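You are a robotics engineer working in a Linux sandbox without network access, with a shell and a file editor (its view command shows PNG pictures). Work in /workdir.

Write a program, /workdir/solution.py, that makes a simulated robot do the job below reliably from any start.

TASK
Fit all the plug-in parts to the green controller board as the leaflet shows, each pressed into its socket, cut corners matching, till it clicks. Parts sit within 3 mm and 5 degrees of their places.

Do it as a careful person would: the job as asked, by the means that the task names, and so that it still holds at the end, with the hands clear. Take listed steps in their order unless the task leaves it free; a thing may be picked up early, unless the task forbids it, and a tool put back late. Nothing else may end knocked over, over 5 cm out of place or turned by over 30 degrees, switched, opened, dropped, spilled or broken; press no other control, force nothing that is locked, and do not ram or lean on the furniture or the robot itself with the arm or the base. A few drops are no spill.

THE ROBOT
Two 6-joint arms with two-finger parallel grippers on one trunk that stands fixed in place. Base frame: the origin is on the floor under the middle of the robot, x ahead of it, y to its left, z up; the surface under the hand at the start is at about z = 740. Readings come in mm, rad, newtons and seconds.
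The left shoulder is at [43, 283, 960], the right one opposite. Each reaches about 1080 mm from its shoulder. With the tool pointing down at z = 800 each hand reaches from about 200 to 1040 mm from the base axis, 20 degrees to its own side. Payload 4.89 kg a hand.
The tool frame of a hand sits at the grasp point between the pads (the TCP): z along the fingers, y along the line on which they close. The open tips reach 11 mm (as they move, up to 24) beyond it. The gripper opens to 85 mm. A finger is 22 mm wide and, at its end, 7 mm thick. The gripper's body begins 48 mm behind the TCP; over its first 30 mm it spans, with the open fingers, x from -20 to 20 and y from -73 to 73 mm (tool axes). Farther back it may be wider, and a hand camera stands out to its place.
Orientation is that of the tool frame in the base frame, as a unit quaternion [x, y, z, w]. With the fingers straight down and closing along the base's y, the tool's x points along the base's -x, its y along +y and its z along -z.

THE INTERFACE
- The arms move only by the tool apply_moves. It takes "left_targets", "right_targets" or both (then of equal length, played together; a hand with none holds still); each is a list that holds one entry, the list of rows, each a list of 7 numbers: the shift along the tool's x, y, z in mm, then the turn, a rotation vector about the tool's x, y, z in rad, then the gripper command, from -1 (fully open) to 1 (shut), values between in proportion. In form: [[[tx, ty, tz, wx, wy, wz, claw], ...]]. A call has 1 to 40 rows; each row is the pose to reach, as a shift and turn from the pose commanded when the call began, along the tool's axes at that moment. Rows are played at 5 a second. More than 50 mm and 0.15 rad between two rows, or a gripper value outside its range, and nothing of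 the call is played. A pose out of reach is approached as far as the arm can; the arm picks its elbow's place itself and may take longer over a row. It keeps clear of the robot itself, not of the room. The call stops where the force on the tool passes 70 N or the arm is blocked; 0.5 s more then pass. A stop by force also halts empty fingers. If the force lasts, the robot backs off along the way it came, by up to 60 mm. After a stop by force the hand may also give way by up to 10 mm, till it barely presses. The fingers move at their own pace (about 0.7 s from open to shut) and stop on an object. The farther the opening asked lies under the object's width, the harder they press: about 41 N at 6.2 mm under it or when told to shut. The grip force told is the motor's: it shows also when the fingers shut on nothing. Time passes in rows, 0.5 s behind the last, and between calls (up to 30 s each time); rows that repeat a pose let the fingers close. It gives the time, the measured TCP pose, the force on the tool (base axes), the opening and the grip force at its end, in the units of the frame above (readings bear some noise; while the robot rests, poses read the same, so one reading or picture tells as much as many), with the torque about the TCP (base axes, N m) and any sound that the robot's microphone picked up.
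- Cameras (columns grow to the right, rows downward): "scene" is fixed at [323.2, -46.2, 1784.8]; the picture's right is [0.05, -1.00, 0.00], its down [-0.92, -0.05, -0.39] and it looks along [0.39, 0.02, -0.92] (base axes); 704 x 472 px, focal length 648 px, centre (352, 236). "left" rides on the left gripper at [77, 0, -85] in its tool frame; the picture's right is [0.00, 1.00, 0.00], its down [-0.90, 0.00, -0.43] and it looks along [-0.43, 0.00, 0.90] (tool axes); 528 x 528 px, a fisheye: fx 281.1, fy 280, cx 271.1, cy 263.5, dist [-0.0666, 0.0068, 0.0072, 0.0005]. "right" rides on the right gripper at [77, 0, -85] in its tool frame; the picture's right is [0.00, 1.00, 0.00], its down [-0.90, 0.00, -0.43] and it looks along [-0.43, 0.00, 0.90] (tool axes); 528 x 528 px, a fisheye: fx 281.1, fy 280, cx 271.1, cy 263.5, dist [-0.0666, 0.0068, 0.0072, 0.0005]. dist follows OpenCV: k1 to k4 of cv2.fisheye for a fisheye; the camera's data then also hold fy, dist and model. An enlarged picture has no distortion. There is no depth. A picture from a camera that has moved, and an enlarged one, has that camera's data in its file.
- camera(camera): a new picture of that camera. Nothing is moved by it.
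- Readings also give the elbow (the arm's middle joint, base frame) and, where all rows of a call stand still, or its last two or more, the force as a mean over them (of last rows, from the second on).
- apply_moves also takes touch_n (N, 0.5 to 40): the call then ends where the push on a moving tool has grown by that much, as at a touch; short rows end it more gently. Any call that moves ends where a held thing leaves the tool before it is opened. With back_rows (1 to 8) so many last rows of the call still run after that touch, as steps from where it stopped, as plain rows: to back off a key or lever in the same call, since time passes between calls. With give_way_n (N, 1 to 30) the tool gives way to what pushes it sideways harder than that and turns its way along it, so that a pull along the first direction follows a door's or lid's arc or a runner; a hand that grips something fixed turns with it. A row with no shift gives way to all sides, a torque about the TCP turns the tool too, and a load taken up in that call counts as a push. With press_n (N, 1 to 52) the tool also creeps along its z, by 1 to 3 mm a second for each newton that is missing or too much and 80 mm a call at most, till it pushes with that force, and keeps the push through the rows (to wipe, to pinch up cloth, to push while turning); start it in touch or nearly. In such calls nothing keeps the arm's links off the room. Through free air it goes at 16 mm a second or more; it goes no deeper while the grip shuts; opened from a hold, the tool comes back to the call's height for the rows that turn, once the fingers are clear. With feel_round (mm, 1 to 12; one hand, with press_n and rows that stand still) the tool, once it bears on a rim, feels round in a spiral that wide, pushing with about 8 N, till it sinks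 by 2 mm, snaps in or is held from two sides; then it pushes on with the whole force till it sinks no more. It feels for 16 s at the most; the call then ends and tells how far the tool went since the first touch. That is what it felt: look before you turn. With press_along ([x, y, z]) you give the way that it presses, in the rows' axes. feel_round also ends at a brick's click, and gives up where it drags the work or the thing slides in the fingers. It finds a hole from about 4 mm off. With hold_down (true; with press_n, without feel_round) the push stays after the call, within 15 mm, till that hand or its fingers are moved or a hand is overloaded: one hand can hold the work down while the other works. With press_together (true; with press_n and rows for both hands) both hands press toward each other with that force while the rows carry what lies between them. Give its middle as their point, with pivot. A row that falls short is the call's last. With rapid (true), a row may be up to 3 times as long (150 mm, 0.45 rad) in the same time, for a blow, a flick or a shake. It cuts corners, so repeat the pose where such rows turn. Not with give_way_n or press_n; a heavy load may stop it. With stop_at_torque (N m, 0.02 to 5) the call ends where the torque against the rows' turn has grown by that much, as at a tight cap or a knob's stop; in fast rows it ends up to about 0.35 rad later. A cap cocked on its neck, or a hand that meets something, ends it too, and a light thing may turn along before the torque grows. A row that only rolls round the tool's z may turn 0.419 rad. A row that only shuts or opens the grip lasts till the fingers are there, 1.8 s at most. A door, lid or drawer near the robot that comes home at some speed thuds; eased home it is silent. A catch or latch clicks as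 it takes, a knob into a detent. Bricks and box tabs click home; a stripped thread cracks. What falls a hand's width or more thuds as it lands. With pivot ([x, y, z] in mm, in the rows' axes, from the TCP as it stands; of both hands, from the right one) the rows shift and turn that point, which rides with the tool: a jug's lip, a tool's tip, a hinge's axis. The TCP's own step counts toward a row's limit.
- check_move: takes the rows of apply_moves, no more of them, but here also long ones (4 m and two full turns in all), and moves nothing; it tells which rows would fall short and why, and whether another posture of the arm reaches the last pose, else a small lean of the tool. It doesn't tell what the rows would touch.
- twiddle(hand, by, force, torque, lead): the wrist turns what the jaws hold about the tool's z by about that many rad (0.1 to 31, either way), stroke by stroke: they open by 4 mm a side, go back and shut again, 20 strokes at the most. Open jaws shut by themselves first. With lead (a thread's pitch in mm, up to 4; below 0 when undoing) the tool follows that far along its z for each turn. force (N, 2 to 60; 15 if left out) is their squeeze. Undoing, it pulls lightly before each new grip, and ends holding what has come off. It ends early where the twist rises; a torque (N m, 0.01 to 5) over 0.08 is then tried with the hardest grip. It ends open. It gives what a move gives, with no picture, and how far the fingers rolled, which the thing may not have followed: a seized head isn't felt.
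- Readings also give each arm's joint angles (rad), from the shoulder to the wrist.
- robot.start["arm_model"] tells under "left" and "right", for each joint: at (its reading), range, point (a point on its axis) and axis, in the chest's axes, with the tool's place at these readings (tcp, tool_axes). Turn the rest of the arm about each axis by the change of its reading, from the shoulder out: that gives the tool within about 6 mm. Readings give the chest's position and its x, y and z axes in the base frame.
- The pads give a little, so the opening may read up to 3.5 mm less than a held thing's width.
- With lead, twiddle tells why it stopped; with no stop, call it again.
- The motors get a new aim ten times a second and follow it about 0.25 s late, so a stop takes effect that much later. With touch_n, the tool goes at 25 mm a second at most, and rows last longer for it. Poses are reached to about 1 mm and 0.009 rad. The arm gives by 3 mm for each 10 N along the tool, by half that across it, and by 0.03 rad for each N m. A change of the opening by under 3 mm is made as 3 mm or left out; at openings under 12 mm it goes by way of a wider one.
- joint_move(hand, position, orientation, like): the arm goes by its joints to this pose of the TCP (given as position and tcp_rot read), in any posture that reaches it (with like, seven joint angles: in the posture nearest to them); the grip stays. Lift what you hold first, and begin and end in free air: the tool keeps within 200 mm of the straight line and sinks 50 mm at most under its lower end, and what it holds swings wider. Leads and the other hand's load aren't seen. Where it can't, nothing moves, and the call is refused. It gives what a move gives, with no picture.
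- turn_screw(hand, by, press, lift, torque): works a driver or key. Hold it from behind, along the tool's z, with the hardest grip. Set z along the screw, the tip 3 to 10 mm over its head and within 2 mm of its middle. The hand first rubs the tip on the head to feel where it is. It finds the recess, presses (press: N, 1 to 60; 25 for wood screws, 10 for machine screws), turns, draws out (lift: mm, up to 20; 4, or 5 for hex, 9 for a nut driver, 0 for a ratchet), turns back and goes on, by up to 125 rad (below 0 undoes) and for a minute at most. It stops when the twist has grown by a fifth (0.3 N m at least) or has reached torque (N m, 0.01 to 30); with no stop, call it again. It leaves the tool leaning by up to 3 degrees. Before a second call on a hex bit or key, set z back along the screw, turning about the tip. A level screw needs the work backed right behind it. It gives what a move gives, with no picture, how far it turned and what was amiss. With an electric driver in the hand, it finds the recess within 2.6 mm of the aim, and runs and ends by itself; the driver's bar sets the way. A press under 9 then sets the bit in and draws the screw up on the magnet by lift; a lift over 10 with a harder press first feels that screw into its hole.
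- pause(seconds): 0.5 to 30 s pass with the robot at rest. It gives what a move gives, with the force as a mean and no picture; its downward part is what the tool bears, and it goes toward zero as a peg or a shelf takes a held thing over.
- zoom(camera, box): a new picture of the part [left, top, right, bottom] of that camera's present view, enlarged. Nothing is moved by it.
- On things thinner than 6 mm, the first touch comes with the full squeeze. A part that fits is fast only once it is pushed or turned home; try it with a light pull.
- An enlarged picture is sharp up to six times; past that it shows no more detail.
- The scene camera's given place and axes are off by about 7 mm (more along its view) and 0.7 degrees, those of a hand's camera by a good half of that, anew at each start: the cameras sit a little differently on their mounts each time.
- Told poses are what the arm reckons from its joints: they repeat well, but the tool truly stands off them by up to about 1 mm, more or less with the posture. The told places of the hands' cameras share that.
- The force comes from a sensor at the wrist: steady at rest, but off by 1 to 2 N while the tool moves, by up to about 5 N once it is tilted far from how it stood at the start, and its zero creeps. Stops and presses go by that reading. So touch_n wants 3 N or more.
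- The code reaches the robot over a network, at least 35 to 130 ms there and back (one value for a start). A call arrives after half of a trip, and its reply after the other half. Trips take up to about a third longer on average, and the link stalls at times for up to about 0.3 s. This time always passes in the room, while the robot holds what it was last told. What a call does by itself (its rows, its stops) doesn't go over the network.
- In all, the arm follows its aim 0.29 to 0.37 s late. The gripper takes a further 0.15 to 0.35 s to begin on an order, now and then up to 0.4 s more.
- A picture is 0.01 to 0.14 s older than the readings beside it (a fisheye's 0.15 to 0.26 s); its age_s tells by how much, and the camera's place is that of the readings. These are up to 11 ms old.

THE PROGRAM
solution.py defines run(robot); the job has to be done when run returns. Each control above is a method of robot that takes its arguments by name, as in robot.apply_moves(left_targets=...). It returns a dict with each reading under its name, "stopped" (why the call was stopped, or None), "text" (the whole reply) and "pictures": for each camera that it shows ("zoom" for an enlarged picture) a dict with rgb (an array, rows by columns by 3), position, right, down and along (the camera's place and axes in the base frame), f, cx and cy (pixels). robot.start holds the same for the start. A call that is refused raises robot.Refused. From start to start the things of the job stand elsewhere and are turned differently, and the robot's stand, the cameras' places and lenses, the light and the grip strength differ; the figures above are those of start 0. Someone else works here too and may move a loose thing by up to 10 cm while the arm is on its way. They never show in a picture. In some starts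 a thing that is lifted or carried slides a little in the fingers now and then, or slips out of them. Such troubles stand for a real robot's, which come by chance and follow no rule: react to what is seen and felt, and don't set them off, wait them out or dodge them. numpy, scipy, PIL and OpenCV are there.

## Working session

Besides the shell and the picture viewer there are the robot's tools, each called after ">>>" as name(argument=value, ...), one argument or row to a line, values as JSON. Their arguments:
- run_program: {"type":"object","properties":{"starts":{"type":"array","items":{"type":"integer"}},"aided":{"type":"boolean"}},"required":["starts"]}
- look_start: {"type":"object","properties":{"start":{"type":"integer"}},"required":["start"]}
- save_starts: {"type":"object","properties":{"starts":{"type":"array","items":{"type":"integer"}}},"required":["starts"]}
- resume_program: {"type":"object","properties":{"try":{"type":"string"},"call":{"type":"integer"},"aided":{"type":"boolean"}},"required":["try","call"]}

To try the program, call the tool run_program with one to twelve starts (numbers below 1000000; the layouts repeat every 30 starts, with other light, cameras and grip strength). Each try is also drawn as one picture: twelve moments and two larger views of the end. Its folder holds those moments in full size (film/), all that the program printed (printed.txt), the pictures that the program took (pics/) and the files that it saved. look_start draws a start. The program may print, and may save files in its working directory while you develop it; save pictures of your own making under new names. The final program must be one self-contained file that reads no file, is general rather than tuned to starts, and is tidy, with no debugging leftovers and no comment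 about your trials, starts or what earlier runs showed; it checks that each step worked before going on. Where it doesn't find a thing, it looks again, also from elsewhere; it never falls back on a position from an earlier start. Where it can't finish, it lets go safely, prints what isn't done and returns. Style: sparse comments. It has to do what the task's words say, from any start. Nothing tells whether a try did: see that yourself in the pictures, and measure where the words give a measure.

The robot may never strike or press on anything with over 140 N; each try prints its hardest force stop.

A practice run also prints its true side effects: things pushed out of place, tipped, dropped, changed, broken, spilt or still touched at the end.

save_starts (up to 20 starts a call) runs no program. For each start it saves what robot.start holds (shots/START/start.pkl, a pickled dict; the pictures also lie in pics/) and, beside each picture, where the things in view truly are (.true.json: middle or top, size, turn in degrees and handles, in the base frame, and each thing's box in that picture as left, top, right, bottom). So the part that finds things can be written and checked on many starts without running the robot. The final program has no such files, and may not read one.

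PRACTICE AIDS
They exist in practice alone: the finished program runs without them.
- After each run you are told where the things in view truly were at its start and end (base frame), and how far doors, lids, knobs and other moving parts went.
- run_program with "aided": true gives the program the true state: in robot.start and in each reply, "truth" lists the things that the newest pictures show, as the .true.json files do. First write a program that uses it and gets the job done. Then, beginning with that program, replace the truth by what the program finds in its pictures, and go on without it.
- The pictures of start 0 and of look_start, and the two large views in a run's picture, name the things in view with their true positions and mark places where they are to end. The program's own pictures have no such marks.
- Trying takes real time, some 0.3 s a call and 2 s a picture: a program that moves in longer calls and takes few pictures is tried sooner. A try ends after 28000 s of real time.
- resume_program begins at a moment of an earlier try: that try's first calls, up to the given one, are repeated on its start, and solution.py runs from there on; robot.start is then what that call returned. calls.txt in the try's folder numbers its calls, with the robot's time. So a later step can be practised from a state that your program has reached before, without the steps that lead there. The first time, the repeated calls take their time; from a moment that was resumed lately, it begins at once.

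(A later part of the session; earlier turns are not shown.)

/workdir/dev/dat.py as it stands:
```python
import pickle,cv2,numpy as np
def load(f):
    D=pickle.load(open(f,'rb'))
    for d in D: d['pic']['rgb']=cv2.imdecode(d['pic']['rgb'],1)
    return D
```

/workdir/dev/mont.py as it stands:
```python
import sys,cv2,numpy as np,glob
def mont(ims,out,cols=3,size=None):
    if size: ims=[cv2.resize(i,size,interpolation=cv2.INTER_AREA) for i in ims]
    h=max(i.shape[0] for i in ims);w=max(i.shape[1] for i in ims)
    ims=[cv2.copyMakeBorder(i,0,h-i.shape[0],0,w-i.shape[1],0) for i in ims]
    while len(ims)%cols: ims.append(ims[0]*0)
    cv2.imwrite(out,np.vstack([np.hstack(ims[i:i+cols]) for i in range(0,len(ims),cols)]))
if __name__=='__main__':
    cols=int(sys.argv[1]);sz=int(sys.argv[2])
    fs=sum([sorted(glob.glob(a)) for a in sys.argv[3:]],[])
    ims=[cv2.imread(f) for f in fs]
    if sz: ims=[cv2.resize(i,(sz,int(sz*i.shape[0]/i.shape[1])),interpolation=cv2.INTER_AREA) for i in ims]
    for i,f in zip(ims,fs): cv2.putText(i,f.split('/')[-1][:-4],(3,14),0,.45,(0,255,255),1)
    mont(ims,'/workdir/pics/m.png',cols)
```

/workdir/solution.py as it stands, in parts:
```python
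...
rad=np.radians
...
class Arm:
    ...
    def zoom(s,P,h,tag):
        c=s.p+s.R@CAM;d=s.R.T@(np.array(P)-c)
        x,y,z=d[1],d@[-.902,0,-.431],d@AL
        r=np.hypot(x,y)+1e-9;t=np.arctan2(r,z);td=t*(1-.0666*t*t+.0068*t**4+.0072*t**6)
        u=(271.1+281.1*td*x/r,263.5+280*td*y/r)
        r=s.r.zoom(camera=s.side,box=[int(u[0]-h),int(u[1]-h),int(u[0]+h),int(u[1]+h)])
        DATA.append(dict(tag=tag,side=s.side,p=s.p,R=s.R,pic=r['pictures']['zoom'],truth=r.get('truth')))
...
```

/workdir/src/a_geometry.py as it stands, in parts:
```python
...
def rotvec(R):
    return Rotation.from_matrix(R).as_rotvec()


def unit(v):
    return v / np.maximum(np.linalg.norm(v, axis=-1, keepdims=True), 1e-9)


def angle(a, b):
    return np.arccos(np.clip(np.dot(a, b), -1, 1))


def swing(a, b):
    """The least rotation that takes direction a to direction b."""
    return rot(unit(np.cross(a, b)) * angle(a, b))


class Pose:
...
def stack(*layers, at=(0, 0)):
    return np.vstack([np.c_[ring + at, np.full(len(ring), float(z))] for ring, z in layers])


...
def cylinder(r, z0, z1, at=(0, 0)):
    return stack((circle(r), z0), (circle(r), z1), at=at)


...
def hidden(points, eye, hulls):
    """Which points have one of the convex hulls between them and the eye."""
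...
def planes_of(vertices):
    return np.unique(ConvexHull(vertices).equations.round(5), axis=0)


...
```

View /workdir/pics/m.png

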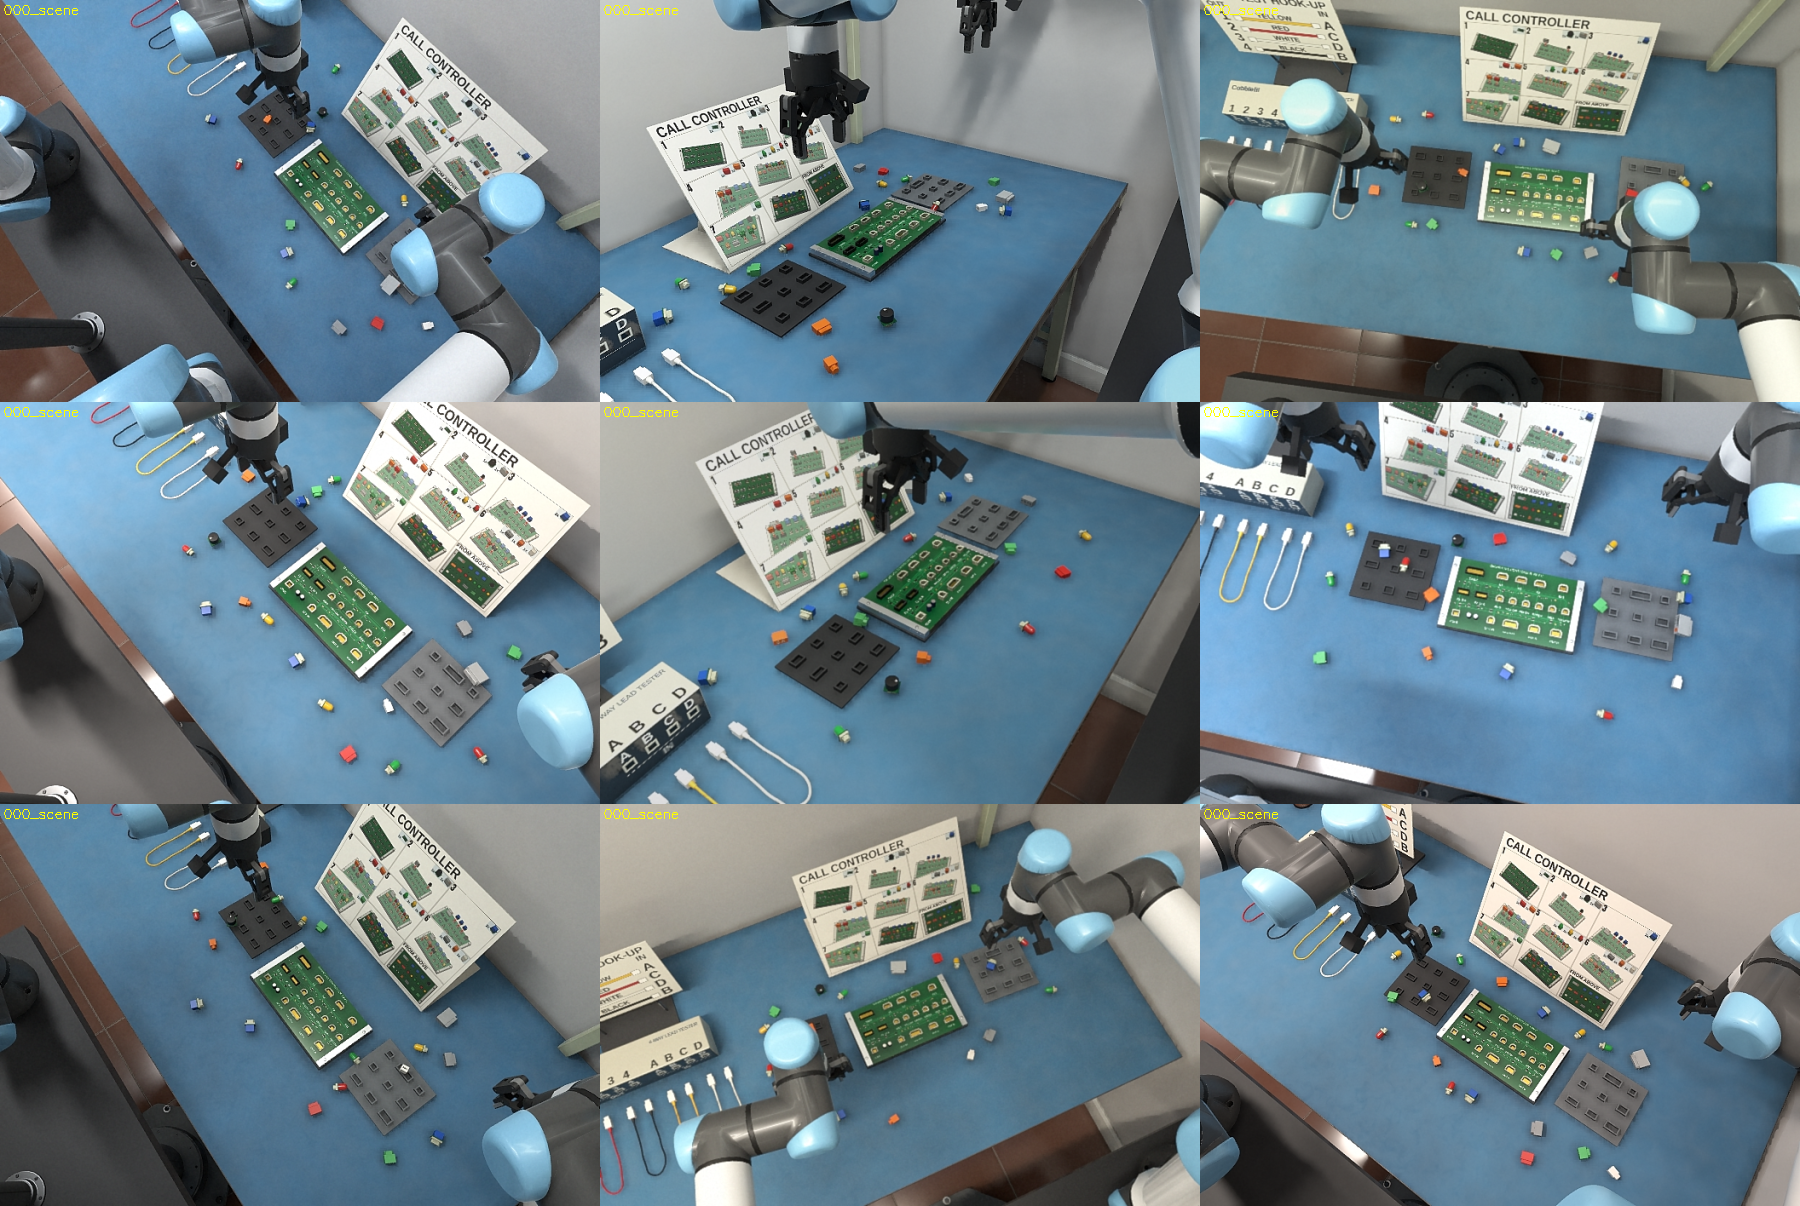

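```bash
cd /workdir/dev; sed -n '/^def run/,$p' ../runs/008_start0/solution.py; cat ../runs/008_start3/printed.txt | tail -20 | cut -c1-300; python3 - <<'E'
from core import *
D=load('../runs/008_start6/data.pkl')
V=[d for d in D if d['tag']=='survey']
print([ (d['side'],d['p'].round(),d['pic']['f'],d['pic']['cx'],d['pic']['cy']) for d in V[:3]])
mont([d['pic']['rgb'][:,:,::-1] for d in V],'../pics/m.png',6,(320,320))
E
```

```text
def run(robot):
  try:
    L=Arm(robot,'left');R=Arm(robot,'right')
    T={(t['name'],tuple(t['centre'])):t for t in robot.start['truth']}
    boxzoom(R,[60,40,480,460],'start')
    L.go(PARK['left']);R.go(PARK['right'])
    p=robot.camera(camera='scene')['pictures']['scene']
    X,Y=np.meshgrid(np.arange(450,800,2.),np.arange(-250,250,2.),indexing='ij');Dd=np.stack([X,Y,X*0+760],-1)-p['position'];z=Dd@p['along']
    im=cv2.remap(p['rgb'],(p['cx']+p['f']*(Dd@p['right'])/z).astype('f'),(p['cy']+p['f']*(Dd@p['down'])/z).astype('f'),1).astype(float)
    m=((im[...,1]>1.2*im[...,0])&(im[...,1]>1.15*im[...,2])).astype('uint8')
    m=cv2.morphologyEx(m,cv2.MORPH_CLOSE,np.ones((9,9)))
    n,lab,st,ce=cv2.connectedComponentsWithStats(m);k=1+st[1:,4].argmax()
    B=np.array([450+2*ce[k,1],-250+2*ce[k,0],765]);print(B)
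    first=any(t['centre']==[713,-333,752] for t in T.values())
    if first:
        T[1]=dict(name='green terminal',centre=[775,-110,747]);T[2]=dict(name='green terminal',centre=[818,368,747])
    for A,sg in ((L,1),(R,-1)):
        for yaw,lean,dist in [(0,0,300),(80,-25,280),(-80,15,280),(0,-25,280)]:
            A.aim(B,dist,rad(yaw),rad(lean));A.zoom(B,135,'board')
        ys=[B[1]+sg*d for d in (65,195,325,455)]
        for i,x in enumerate((B[0]-250,B[0]-70,B[0]+110)):
            for y in (ys if i%2==0 else ys[::-1]):
                yy=max(y,-330)
                A.go([x+60,yy,990],0,0)
                h=125
                A.zoom([x+25,y,740],h,'survey')
        for yaw in ((0,100,-100) if first else (0,90*sg)):
            for t in sorted(T.values(),key=lambda t:t['centre'][1]):
                P=np.array(t['centre'],float)
                if (P[1]>0)!=(sg>0):continue
                q=P+att(rad(yaw),0)@[5,0,-85]
                q[1]=max(q[1],-330 if not first else -380);q[0]=min(q[0],B[0]+130)
                if np.linalg.norm(q[:2]-A.p[:2])>60 or A.yaw!=rad(yaw): A.go([*((q[:2]+A.p[:2])/2),880],rest=0) if 0 else None
                q[2]=850
                A.go(q,rad(yaw),0);A.zoom(P,55,'part');DATA[-1]['t']=t
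        A.go([A.p[0],A.p[1],950])
        A.go(PARK[A.side],0,0)
    DATA[0]['all']=list(T.values());DATA[0]['B']=B;DATA[0]['model']=robot.start['arm_model']
  finally: save()
[690.91273086 -94.13083322 765.        ]
Traceback (most recent call last):
  File "solution.py", line 74, in run
    A.go([x+60,yy,990],0,0)
    ~~~~^^^^^^^^^^^^^^^^^^^
  File "solution.py", line 26, in go
    r=s.r.apply_moves(**{s.side+'_targets':[[[float(x) for x in q] for q in rows]]},**kw)
Refused: row 1 steps farther than a row can; nothing moved
[('left', array([386.,  81., 989.]), 392.1, 258.8, 464.9), ('left', array([386., 211., 991.]), 392.1, 264.1, 464.0), ('left', array([386., 341., 991.]), 390.5, 269.5, 466.8)]
```

View /workdir/pics/m.png

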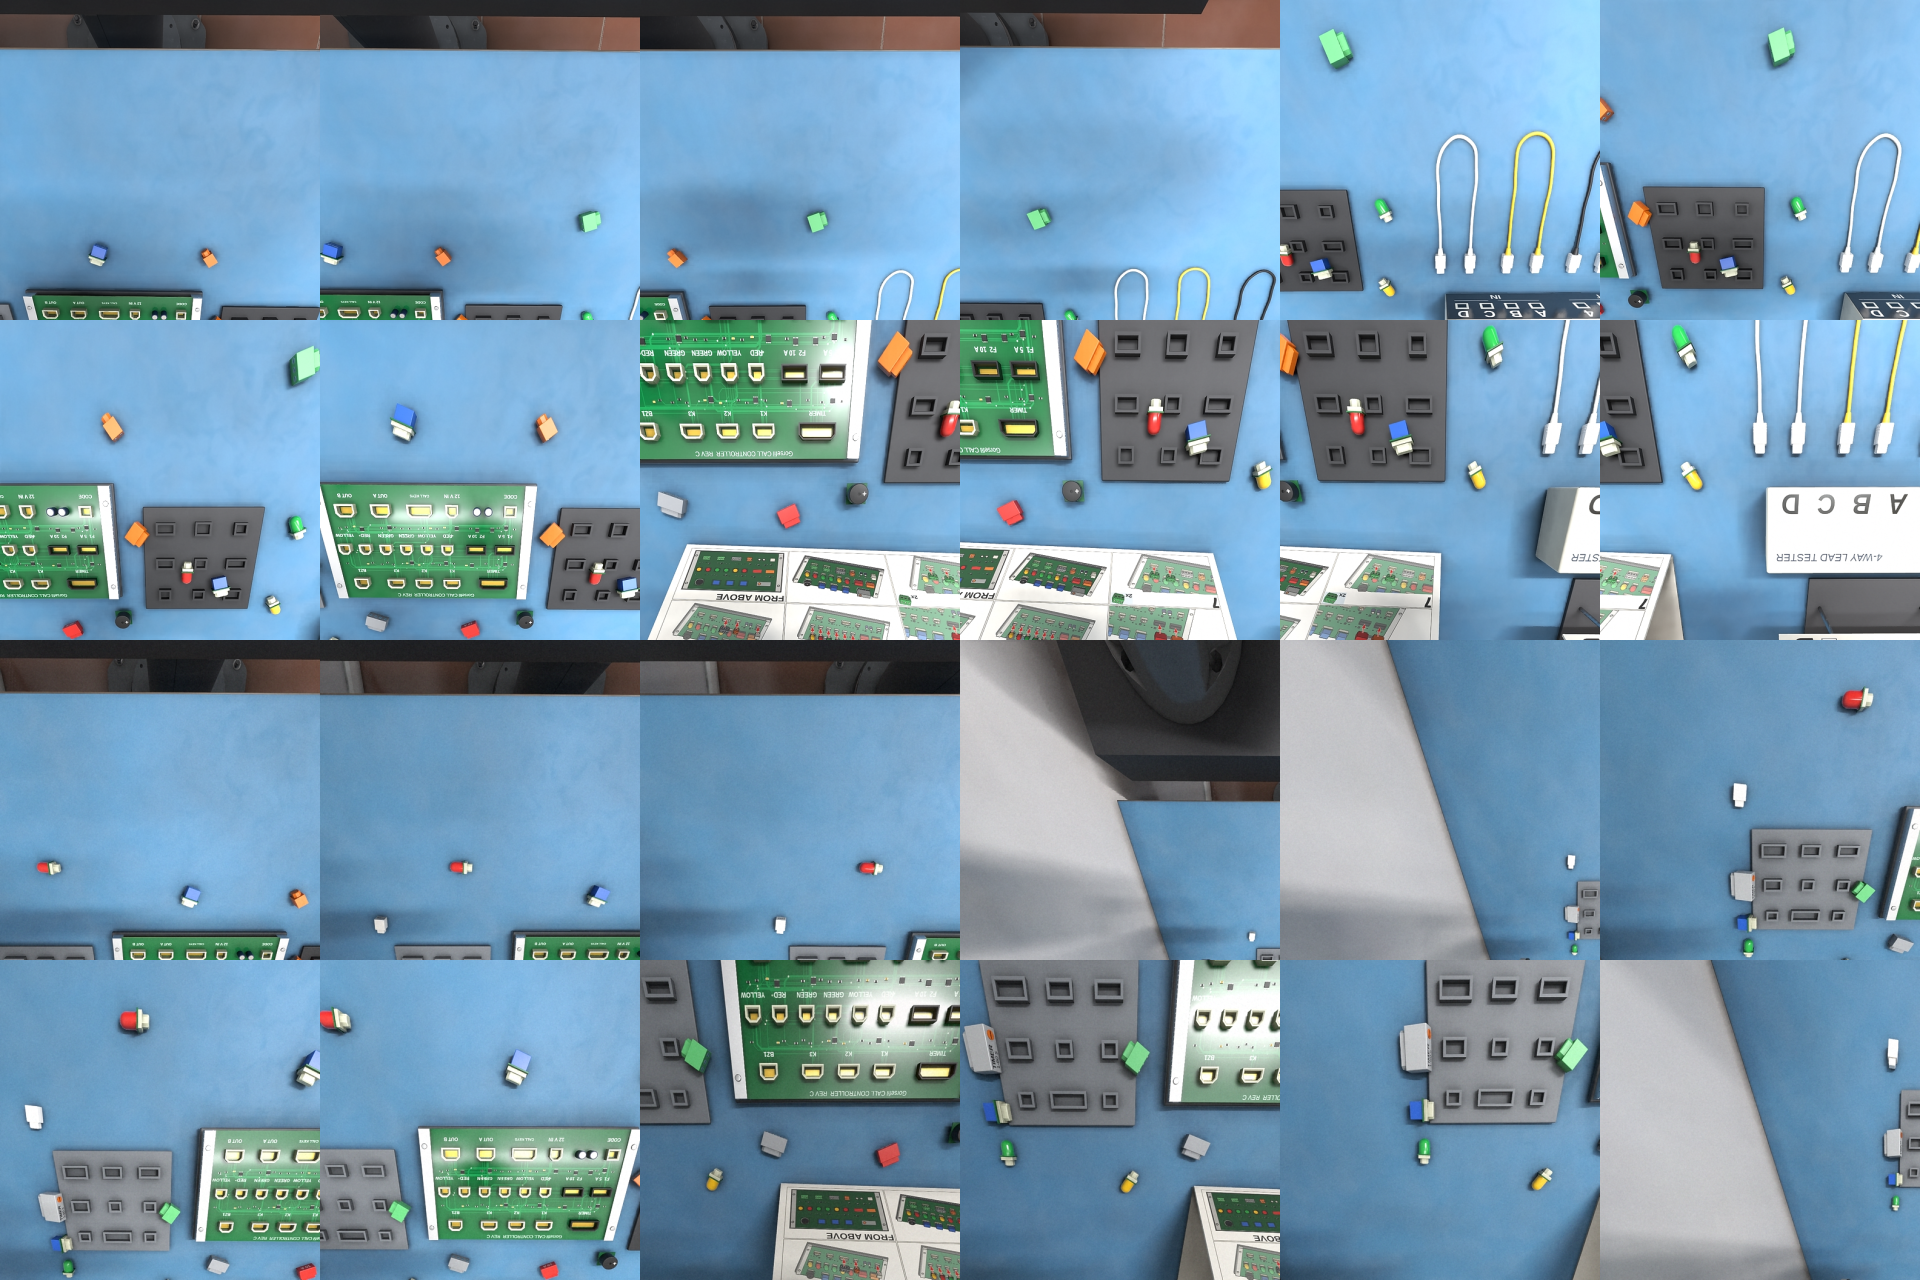

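```bash
cd /workdir; cat > src/c_view.py <<'E'


def chroma(log):
    """Redness, blueness and brightness of logarithmic RGB values."""
    return np.stack([log[..., 0] - log[..., 1], log[..., 2] - log[..., 1], log.mean(-1)], -1)


class View:
    """An enlarged picture, with the place that it was taken from and the fingers that hide part of it."""

    def __init__(self, picture, camera, screens=()):
        U, _, V = np.linalg.svd(np.array([picture['right'], picture['down'], picture['along']]).T)
        self.told = Pose(U @ V, picture['position'])
        self.f, self.centre = picture['f'], np.array([picture['cx'], picture['cy']])
        self.camera, self.screens = camera, screens
        self.log = cv2.GaussianBlur(np.log(picture['rgb'].astype('f') + 20), (0, 0), 0.8)

    @property
    def pose(self):
        return self.told * self.camera.mount

    @property
    def eye(self):
        return self.told(self.camera.mount.p)

    def project(self, points):
        q = self.pose.inv()(points)
        return self.centre + self.f * q[..., :2] / np.maximum(q[..., 2:], 1)

    def frames(self, points, border=3):
        pixels = self.project(points)
        return ((pixels > border) & (pixels < np.array(self.log.shape[1::-1]) - 1 - border)).all(-1)

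    def shows(self, points, border=3):
        return self.frames(points, border) & ~hidden(points, self.eye, self.screens)

    def pixel_size(self, point):
        return np.linalg.norm(point - self.eye) / self.f

    def sample(self, points, image=None):
        """The picture's values at a two-dimensional array of points."""
        return cv2.remap(self.log if image is None else image, self.project(points).astype('f'), None,
                         cv2.INTER_LINEAR, borderMode=cv2.BORDER_REPLICATE)

    def patch(self, points, step):
        """Like sample, for points on a grid that may be coarser than the pixels."""
        blur = 0.4 * step / self.pixel_size(points.mean((0, 1)))
        return self.sample(points, cv2.GaussianBlur(self.log, (0, 0), blur) if blur > 0.6 else None)

    def find_edges(self, points, tangents, reach, sign=0):
        """For each point: the direction across its edge, and the offset and contrast of the nearest real edge."""
        across = unit(np.cross(tangents, self.eye - points))
        pixel = self.pixel_size(points.mean(0))
        step = max(0.7 * pixel, reach / 12, 0.12)
        n = int(np.ceil(reach / step)) + 2
        t = np.arange(-n, n + 1) * step
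        line = points[:, None] + across[:, None] * t[:, None]
        values = sum(self.sample(line + tangents[:, None] * k * max(0.35, pixel)) for k in (-1, 0, 1)) / 3
        change = values[:, 2:] - values[:, :-2]
        slope = (sign * change.sum(2)).clip(0) if sign else np.linalg.norm(change, axis=2)
        before, here, after, t = slope[:, :-2], slope[:, 1:-1], slope[:, 2:], t[2:-2]
        peak = (here >= before) & (here >= after)
        best = np.arange(len(points)), (peak * np.sqrt(here) * np.exp(-(t / max(reach, step)) ** 2)).argmax(1)
        a, b, c = before[best], here[best], after[best]
        return across, t[best[1]] + step * ((a - c) / (2 * (a - 2 * b + c) - 1e-9)).clip(-0.5, 0.5), b * peak[best]


def robust_step(J, r, weight, scale, prior, pull):
    """Solves J x = r, discounting misfits beyond scale, with x drawn toward pull by the weights prior."""
    x, w = np.zeros(J.shape[1]), weight / 2
    for _ in range(6):
        x = np.linalg.solve(J.T @ (J * w[:, None]) + np.diag(prior), J.T @ (w * r) + prior * pull)
        w = weight / (1 + ((J @ x - r) / scale) ** 2)
    return x


def plane_grid(frame, half_x, half_y, step=1.0):
    """Points of a frame's xy plane: rows run along its x, columns along its y."""
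    x, y = np.meshgrid(np.arange(-half_x, half_x + step / 2, step), np.arange(-half_y, half_y + step / 2, step),
                       indexing='ij')
    return frame(np.stack([x, y, 0 * x], -1))


def level(position, yaw=0.0):
    return Pose(rot(EZ * yaw), position)
E
cat > src/e_arm.py <<'E'


DOWN = np.diag([-1.0, 1.0, -1.0])
LENS = np.array([77.0, 0.0, -85.0])
OPEN = 85.2


def attitude(yaw, tilt=(0, 0, 0)):
    return rot(tilt) @ rot(EZ * yaw) @ DOWN


def yaw_and_tilt(R):
    lean = swing(-EZ, R[:, 2])
    turn = lean.T @ R @ DOWN
    return np.arctan2(turn[1, 0], turn[0, 0]), rotvec(lean)


def tip_reach(opening):
    """How far the fingertips reach beyond the TCP."""
    return np.interp(opening, [17, 30, 42, 55, 70, OPEN], [24, 23.3, 22, 20, 16.3, 11])


def fingers(opening):
    tip, y = tip_reach(opening), opening / 2
    solids = []
    for side in (-1, 1):
        solids += [box(22, 7, tip - 6, tip, (0, side * (y + 3.5))), box(22, 13, tip - 38, tip - 6, (0, side * (y + 6.5))),
                   np.vstack([box(30, 22, tip - 42, tip - 38, (0, side * (y + 11))),
                              box(40, 33, tip - 56, tip - 43, (0, side * (y + 16.5))),
                              box(40, 50, -80, -55, (0, side * 45))])]
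    return solids


def gripper(opening):
    return fingers(opening) + [box(40, 146, -100, -48), cylinder(42, -200, -90), box(82, 46, -120, -81, (61, 0)),
                               box(30, 36, -125, -81, (-40, 0))]


class Camera:
    """A hand camera: its lens, how it truly sits on its mount, and its colour cast."""

    def __init__(self, picture):
        self.f = np.array([picture['f'], picture['fy']])
        self.centre, self.dist = np.array([picture['cx'], picture['cy']]), picture['dist']
        self.size = len(picture['rgb'])
        self.axes = np.array([picture['right'], picture['down'], picture['along']]).T
        self.mount = Pose(np.eye(3), np.zeros(3))
        self.cast = np.zeros(2)

    def box(self, ray, spread):
        """The square of the fisheye picture that lies within an angle of a ray, given in the camera's axes."""
        off = angle(unit(ray), EZ)
        middle = self.centre + self.f * unit(ray[:2]) * off * (1 + self.dist @ off ** np.array([2, 4, 6, 8]))
        half = np.clip(self.f[0] * spread, self.size / 12, self.size * 0.43)
        middle = middle.clip(half, self.size - half)
        return [int(v) for v in (*(middle - half), *(middle + half))]


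class Hand:
    def __init__(self, robot, side):
        self.robot, self.side = robot, side
        self.opening = OPEN
        self.read(robot.start)
        self.camera = Camera(robot.start['pictures'][side])
        self.camera_axes = self.pose.R.T @ self.camera.axes
        model = robot.start['arm_model'][side]
        base, shoulder, elbow, outer, inner = np.array(model['point'])[[0, 1, 3, 4, 5]]
        across, bend = np.array(model['axis'])[[1, 5]]
        wrist = inner + bend * ((model['tcp'] - inner) @ bend)
        self.base = base + robot.start['chest position']
        self.upper = np.linalg.norm(np.cross(elbow - shoulder, across))
        self.fore = np.linalg.norm(np.cross(outer - elbow, across))
        self.offset, self.neck = (wrist - base) @ across, np.linalg.norm(wrist - inner)
        self.length = np.linalg.norm(model['tcp'] - wrist)
        self.roll_limit = model['range'][-1][1] - 0.08

    def read(self, reply):
        self.reply = reply
        self.pose = Pose(Rotation.from_quat(reply[self.side + '_tcp_rot']).as_matrix(), reply[self.side + '_position'])
        self.width, self.force = reply[self.side + '_grip_width'], np.array(reply[self.side + '_wrist_force'])

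    def posture(self, poses):
        """For tool poses: which are in reach, the wrist's roll, and points along the arm's outer links."""
        R, p = np.array([q.R for q in poses]), np.array([q.p for q in poses])
        wrist = p - self.length * R[..., 2]
        r = wrist - self.base
        heading = np.arctan2(r[:, 1], r[:, 0]) - np.arcsin((self.offset / np.hypot(r[:, 0], r[:, 1])).clip(-1, 1))
        ahead = np.c_[np.cos(heading), np.sin(heading), 0 * heading]
        across = np.cross(EZ, ahead)
        bend = unit(np.cross(R[..., 2], across))
        inner = wrist - self.neck * bend
        outer = inner - self.offset * across
        span = np.linalg.norm(outer - self.base, axis=1)
        rise = np.arctan2((outer - self.base)[:, 2], ((outer - self.base) * ahead).sum(1))
        rise += np.arccos(((span ** 2 + self.upper ** 2 - self.fore ** 2) / (2 * span * self.upper)).clip(-1, 1))
        elbow = self.base + self.upper * (ahead * np.cos(rise)[:, None] + EZ * np.sin(rise)[:, None])
        roll = np.arctan2(-(bend * R[..., 1]).sum(1), -(bend * R[..., 0]).sum(1))
        fine = ((span > 230) & (span < self.upper + self.fore - 15) & (np.abs(roll) < self.roll_limit)
                & (np.abs((R[..., 2] * across).sum(1)) < 0.88))
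        links = [wrist, inner, outer] + [outer + (elbow - outer) * k for k in (0.2, 0.4, 0.6, 0.8, 1.0)]
        return fine, roll, np.stack(links, 1)

    def between(self, a, b, step=45.0):
        """Poses along the straight way from a to b, turning the way round that the wrist can."""
        (yaw_a, tilt_a), (yaw_b, tilt_b) = yaw_and_tilt(a.R), yaw_and_tilt(b.R)
        roll_a, roll_b = self.posture([a, b])[1]
        yaw_b += 2 * np.pi * np.round((roll_b - roll_a - yaw_b + yaw_a) / (2 * np.pi))
        turn = np.hypot(yaw_b - yaw_a, np.linalg.norm(tilt_b - tilt_a))
        n = int(max(np.linalg.norm(b.p - a.p) / step, turn / 0.135)) + 1
        return [Pose(attitude(yaw_a + (yaw_b - yaw_a) * k, tilt_a + (tilt_b - tilt_a) * k), a.p + (b.p - a.p) * k)
                for k in np.arange(1, n + 1) / n]

    def rows(self, poses):
        here, claw = self.pose.inv(), float(np.clip(1 - 2 * self.opening / OPEN, -1, 1))
        rows = [[*map(float, (here * q).p), *map(float, rotvec((here * q).R)), claw] for q in poses]
        return {self.side + '_targets': [rows]}

    def play(self, poses, **options):
        """Goes through the poses; returns why it stopped early, or None."""
        for first in range(0, len(poses), 38):
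            self.read(self.robot.apply_moves(**self.rows(poses[first:first + 38]), **options))
            if self.reply['stopped']:
                return self.reply['stopped']
        return None

    def go(self, goal, step=45.0, rest=1, **options):
        return self.play(self.between(self.pose, goal, step) + [goal] * rest, **options)

    def grip(self, opening):
        self.opening = opening
        return self.play([self.pose] * 2)

    def view(self, point, radius):
        ray = self.camera_axes.T @ (self.pose.inv()(point) - LENS)
        box = self.camera.box(ray, np.arctan(radius / np.linalg.norm(ray)))
        picture = self.robot.zoom(camera=self.side, box=box)['pictures']['zoom']
        return View(picture, self.camera, [planes_of(self.pose(solid)) for solid in fingers(self.width)])
E
cat > dev/build.py <<'E'
import glob,sys
extra=sys.argv[1:]
open('/workdir/solution.py','w').write(''.join(open(f).read() for f in sorted(glob.glob('/workdir/src/*.py'))+extra))
E
cat > dev/x_survey.py <<'E'

import pickle
DATA=[]
class Tap:
    def __init__(s,r): s.r=r;s.start=r.start
    def __getattr__(s,n):
        def f(**kw):
            r=getattr(s.r,n)(**kw)
            if n=='zoom': s.pic=r['pictures']['zoom']
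            return r
        return f
def run(robot):
    robot=Tap(robot)
    def shot(h,P,r,tag):
        h.view(np.array(P,float),r);DATA.append(dict(tag=tag,side=h.side,p=h.pose.p,R=h.pose.R,w=h.width,pic=dict(robot.pic,rgb=cv2.imencode('.png',robot.pic['rgb'])[1])))
    H=[Hand(robot,s) for s in('left','right')]
    PARK={'left':(330,470,1090),'right':(300,-330,1090)}
    try:
        for h in H:
            print(h.base,h.upper,h.fore,h.offset,h.neck,h.length,h.posture([h.pose]),h.reply[h.side+'_joint angles'],h.reply[h.side+'_elbow'])
            print(h.go(Pose(DOWN,PARK[h.side])),h.pose.p)
        for h,sg in zip(H,(1,-1)):
            for i,(x,tx) in enumerate(((450,420),(590,620),(720,820))):
                for y,ty in list(zip((80,250,400) if sg>0 else (-80,-210,-330),(80*sg,260*sg,440*sg)))[::1 if i==1 else -1]:
                    s=h.go(Pose(DOWN,(x,y,1080)),rest=2)
                    if s or np.linalg.norm(h.pose.p-(x,y,1080))>2: print('short',s,x,y,h.pose.p)
                    shot(h,(tx,ty,740),200,'survey')
                    if i!=1 and abs(ty)!=260: shot(h,(tx,ty*1.1,740),900,'wide')
            B=np.array([620,0,767.])
            for yaw,lean,dist in [(0,0,330),(80,-25,310),(-80,15,310),(0,-25,310)]:
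                R=rot(EZ*rad(yaw))@rot(-EY*rad(lean))@DOWN
                g=Pose(R,B-R@(LENS+h.camera_axes[:,2]*dist));s=h.go(g,rest=2)
                print(s,np.round(h.pose.p-g.p,1),h.posture([h.pose])[1],h.reply[h.side+'_joint angles'][-1],np.round(h.posture([h.pose])[2][0,-1]-h.reply[h.side+'_elbow']))
                shot(h,B,185,'board')
            if sg>0:
                for g in (Pose(DOWN,(600,0,900)),Pose(DOWN,(400,-330,1000)),Pose(DOWN,(1200,0,900))):
                    r=robot.check_move(**h.rows([g]));print({k:v for k,v in r.items() if not k.startswith(('left_','right_','chest'))})
            h.go(Pose(DOWN,PARK[h.side]))
        DATA[0]['start']={k:v for k,v in robot.start.items() if k!='pictures'}
        DATA[0]['start']['pictures']={k:dict(v,rgb=np.zeros((528,1))) for k,v in robot.start['pictures'].items()}
    finally: pickle.dump(DATA,open('data.pkl','wb'))
E
python3 dev/build.py dev/x_survey.py; python3 -c "import solution"
```

```text
(no output)
```

>>> run_program(
  starts=[3],
  aided=true,
)

```text
start 3: the program ran to its end; ended at 81 s after 67 calls; force stops 0; side effects: none; picture: runs/011_start3/film.png
truly, at the start (base frame, mm): grey timer module middle [796.0, -114.0, 747.0], turned 76.0 degrees; blue relay board middle [521.0, -74.0, 749.0], turned -8.0 degrees; blue relay board middle [775.0, 17.0, 749.0], turned -24.0 degrees; blue relay board middle [798.0, -32.0, 749.0], turned -180.0 degrees; black buzzer board middle [652.0, 195.0, 760.0], turned -151.0 degrees; orange fuse carrier middle [632.0, 317.0, 746.0], turned -90.0 degrees; red fuse carrier middle [692.0, -324.0, 753.0], turned 75.0 degrees; red lamp board middle [847.0, 213.0, 748.0], turned 0.0 degrees; yellow lamp board middle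 [742.0, -453.0, 755.0], turned -40.0 degrees; green lamp board middle [555.0, 211.0, 748.0], turned 177.0 degrees; green lamp board middle [738.0, -511.0, 748.0], turned -137.0 degrees; red lamp board middle [486.0, -297.0, 748.0], turned 51.0 degrees; yellow lamp board middle [825.0, 296.0, 748.0], turned 176.0 degrees; white coding block middle [593.0, -382.0, 746.0], turned -107.0 degrees; orange terminal block middle [701.0, 101.0, 754.0], turned -22.0 degrees; grey terminal block middle [540.0, -235.0, 747.0], turned -64.0 degrees
truly, at the end (base frame, mm): grey timer module middle [796.0, -114.0, 747.0], turned 76.0 degrees; blue relay board middle [521.0, -74.0, 749.0], turned -8.0 degrees; blue relay board middle [775.0, 17.0, 749.0], turned -24.0 degrees; blue relay board middle [798.0, -32.0, 749.0], turned -180.0 degrees; black buzzer board middle [652.0, 195.0, 760.0], turned -151.0 degrees; orange fuse carrier middle [632.0, 317.0, 746.0], turned -90.0 degrees; red fuse carrier middle [692.0, -324.0, 753.0], turned 75.0 degrees; red lamp board middle [847.0, 213.0, 748.0], turned 0.0 degrees; yellow lamp board middle [742.0, -453.0, 755.0], turned -40.0 degrees; green lamp board middle [555.0, 211.0, 748.0], turned 177.0 degrees; green lamp board middle [738.0, -511.0, 748.0], turned -137.0 degrees; red lamp board middle [486.0, -297.0, 748.0], turned 51.0 degrees; yellow lamp board middle [825.0, 296.0, 748.0], turned 176.0 degrees; white coding block middle [593.0, -382.0, 746.0], turned -107.0 degrees; orange terminal block middle [701.0, 101.0, 754.0], turned -22.0 degrees; grey terminal block middle [540.0, -235.0, 747.0], turned -64.0 degrees
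tilt': 90, 'foot_top_z': [740.0, 755.0]}, {'name': 'blue relay board', 'centre': [521.0, -74.0, 749.0], 'size': [25.0, 19.0, 28.0], 'yaw': -8.0, 'tilt': 96, 'foot_top_z': [738.0, 760.0]}, {'name': 'blue relay board', 'centre': [775.0, 17.0, 749.0], 'size': [25.0, 19.0, 28.0], 'yaw': -24.0, 'tilt': 96, 'foot_top_z': [738.0, 760.0]}, {'name': 'blue relay board', 'centre': [798.0, -32.0, 749.0], 'size': [25.0, 19.0, 28.0], 'yaw': -180.0, 'tilt': 96, 'foot_top_z': [738.0, 760.0]}, {'name': 'black buzzer board', 'centre': [652.0, 195.0, 760.0], 'size': [25.0, 24.0, 26.0], 'yaw': -151.0, 'tilt': 0, 'foot_top_z': [747.0, 773.0]}, {'name': 'orange fuse carrier', 'centre': [632.0, 317.0, 746.0], 'size': [26.0, 12.0, 24.0], 'yaw': -90.0, 'tilt': 90, 'foot_top_z': [740.0, 752.0]}, {'name': 'red fuse carrier', 'centre': [692.0, -324.0, 753.0], 'size': [26.0, 12.0, 24.0], 'yaw': 75.0, 'tilt': 90, 'foot_top_z': [747.0, 759.0]}, {'name': 'red lamp board', 'centre': [847.0, 213.0, 748.0], 'size': [17.0, 16.0, 31.0], 'yaw': 0.0, 'tilt': 94, 'foot_top_z': [739.0, 757.0]}, {'name': 'yellow lamp board', 'centre': [742.0, -453.0, 755.0], 'size': [17.0, 16.0, 31.0], 'yaw': -40.0, 'tilt': 94, 'foot_top_z': [746.0, 764.0]}, {'name': 'green lamp board', 'centre': [555.0, 211.0, 748.0], 'size': [17.0, 16.0, 31.0], 'yaw': 177.0, 'tilt': 94, 'foot_top_z': [739.0, 757.0]}, {'name': 'green lamp board', 'centre': [738.0, -511.0, 748.0], 'size': [17.0, 16.0, 31.0], 'yaw': -137.0, 'tilt': 94, 'foot_top_z': [739.0, 757.0]}, {'name': 'red lamp board', 'centre': [486.0, -297.0, 748.0], 'size': [17.0, 16.0, 31.0], 'yaw': 51.0, 'tilt': 94, 'foot_top_z': [739.0, 757.0]}, {'name': 'yellow lamp board', 'centre': [825.0, 296.0, 748.0], 'size': [17.0, 16.0, 31.0], 'yaw': 176.0, 'tilt': 94, 'foot_top_z': [739.0, 757.0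]}, {'name': 'white coding block', 'centre': [593.0, -382.0, 746.0], 'size': [15.0, 13.0, 25.0], 'yaw': -107.0, 'tilt': 90, 'foot_top_z': [740.0, 753.0]}, {'name': 'orange terminal block', 'centre': [701.0, 101.0, 754.0], 'size': [15.0, 15.0, 24.0], 'yaw': -22.0, 'tilt': 90, 'foot_top_z': [747.0, 762.0]}, {'name': 'grey terminal block', 'centre': [540.0, -235.0, 747.0], 'size': [30.0, 15.0, 24.0], 'yaw': -64.0, 'tilt': 90, 'foot_top_z': [740.0, 755.0]}], 'pictures': {}}
None [-0.7 -0.4  0. ] [-0.49593378] 0.496 [ 4. -6. -0.]
None [-0.2 -0.7 -0.3] [0.7589036] -0.757 [ 4. -5.  1.]
None [0.2 0.6 0.7] [-2.07243885] 2.073 [ 4. -6. -0.]
None [ 0.5 -0.3  0.1] [-0.34715461] 0.349 [ 3. -7.  0.]
```

```bash
cd /workdir; cut -c1-700 runs/011_start3/printed.txt | head -40; cd dev; python3 - <<'E'
from core import *
D=load('../runs/011_start3/data.pkl')
mont([d['pic']['rgb'][:,:,::-1] for d in D],'../pics/m.png',7,(270,270))
print([(d['tag'],d['pic']['f']) for d in D[:17]])
E
```

```text
[ 60.  420.  960.1] 425.04015232883006 391.96618028187396 -134.01555 100.04534041977806 242.01005989750524 (array([ True]), array([0.08314682]), array([[[ 627.8       ,  238.2       , 1248.8100599 ],
        [ 528.10028679,  246.50887027, 1248.8100599 ],
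        [ 539.23041853,  380.06143599, 1248.8100599 ],
        [ 465.00513548,  386.24729378, 1273.2608672 ],
        [ 390.77985242,  392.43315157, 1297.7116745 ],
        [ 316.55456936,  398.61900936, 1322.1624818 ],
        [ 242.3292863 ,  404.80486716, 1346.61328911],
        [ 168.10400324,  410.99072495, 1371.06409641]]])) [0.084, 0.258, 0.0, 1.628, 1.887, 1.571, 0.082] [167.8, 404.1, 1371.1]
None [ 330.4  469.5 1090.1]
[  60.  -420.   960.1] 425.04965787210983 392.01261414279946 134.02484 99.94397542054745 242.06004529311272 (array([ True]), array([-0.0960815]), array([[[ 549.4       , -239.2       , 1224.66004529],
        [ 449.89801687, -248.58901356, 1224.66004529],
        [ 462.48868113, -382.02114204, 1224.66004529],
        [ 391.05750263, -388.76139266, 1256.2687679 ],
        [ 319.62632412, -395.50164328, 1287.87749051],
        [ 248.19514562, -402.2418939 , 1319.48621311],
        [ 176.76396711, -408.98214452, 1351.09493572],
        [ 105.33278861, -415.72239514, 1382.70365833]]])) [0.094, 0.106, 0.0, 1.878, 1.984, 1.571, 0.096] [105.1, -408.9, 1382.9]
None [ 300.1 -329.9 1089.9]
None [ 0.2 -0.  -0.6] [0.49537434] 0.496 [ 4.  6. -0.]
None [0.1 0.3 0.2] [1.65953521] 1.66 [ 2.  7. -0.]
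None [ 0.  -0.3 -0.2] [-1.16343882] -1.164 [1. 7. 0.]
None [-0.7 -0.1 -0.7] [0.34752434] 0.349 [3. 6. 0.]
{'stopped': None, 'text': 'every row is in reach', 'every row is in reach': '', 'truth': [{'name': 'grey timer module', 'centre': [796.0, -114.0, 747.0], 'size': [40.0, 15.0, 33.0], 'yaw': 76.0, 'tilt': 90, 'foot_top_z': [740.0, 755.0]}, {'name': 'blue relay board', 'centre': [521.0, -74.0, 749.0], 'size': [25.0, 19.0, 28.0], 'yaw': -8.0, 'tilt': 96, 'foot_top_z': [738.0, 760.0]}, {'name': 'blue relay board', 'centre': [775.0, 17.0, 749.0], 'size': [25.0, 19.0, 28.0], 'yaw': -24.0, 'tilt': 96, 'foot_top_z': [738.0, 760.0]}, {'name': 'blue relay board', 'centre': [798.0, -32.0, 749.0], 'size': [25.0, 19.0, 28.0], 'yaw': -180.0, 'tilt': 96, 'foot_top_z': [738.0, 760.0]}, {'name': 'black buzzer
{'stopped': None, 'text': 'every row is in reach', 'every row is in reach': '', 'truth': [{'name': 'grey timer module', 'centre': [796.0, -114.0, 747.0], 'size': [40.0, 15.0, 33.0], 'yaw': 76.0, 'tilt': 90, 'foot_top_z': [740.0, 755.0]}, {'name': 'blue relay board', 'centre': [521.0, -74.0, 749.0], 'size': [25.0, 19.0, 28.0], 'yaw': -8.0, 'tilt': 96, 'foot_top_z': [738.0, 760.0]}, {'name': 'blue relay board', 'centre': [775.0, 17.0, 749.0], 'size': [25.0, 19.0, 28.0], 'yaw': -24.0, 'tilt': 96, 'foot_top_z': [738.0, 760.0]}, {'name': 'blue relay board', 'centre': [798.0, -32.0, 749.0], 'size': [25.0, 19.0, 28.0], 'yaw': -180.0, 'tilt': 96, 'foot_top_z': [738.0, 760.0]}, {'name': 'black buzzer
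{'stopped': None, 'text': 'left hand would fall short: row 1 (row 1: joint 3 at its end (1 is at the shoulder); short by 451.0 mm and 0.349 rad; no clear posture reaches the last pose from here)', 'left hand would fall short': 'row 1 (row 1: joint 3 at its end (1 is at the shoulder); short by 451.0 mm and 0.349 rad; no clear posture reaches the last pose from here)', 'truth': [{'name': 'grey timer module', 'centre': [796.0, -114.0, 747.0], 'size': [40.0, 15.0, 33.0], 'yaw': 76.0, 'tilt': 90, 'foot_top_z': [740.0, 755.0]}, {'name': 'blue relay board', 'centre': [521.0, -74.0, 749.0], 'size': [25.0, 19.0, 28.0], 'yaw': -8.0, 'tilt': 96, 'foot_top_z': [738.0, 760.0]}, {'name': 'blue relay board
None [-0.7 -0.4  0. ] [-0.49593378] 0.496 [ 4. -6. -0.]
None [-0.2 -0.7 -0.3] [0.7589036] -0.757 [ 4. -5.  1.]
None [0.2 0.6 0.7] [-2.07243885] 2.073 [ 4. -6. -0.]
None [ 0.5 -0.3  0.1] [-0.34715461] 0.349 [ 3. -7.  0.]
[('survey', 389.1), ('wide', 123.1), ('survey', 397.0), ('survey', 397.3), ('wide', 123.1), ('survey', 463.4), ('survey', 464.3), ('survey', 462.2), ('survey', 532.6), ('wide', 123.1), ('survey', 538.4), ('survey', 541.7), ('wide', 123.1), ('board', 398.6), ('board', 366.1), ('board', 366.1), ('board', 363.7)]
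```

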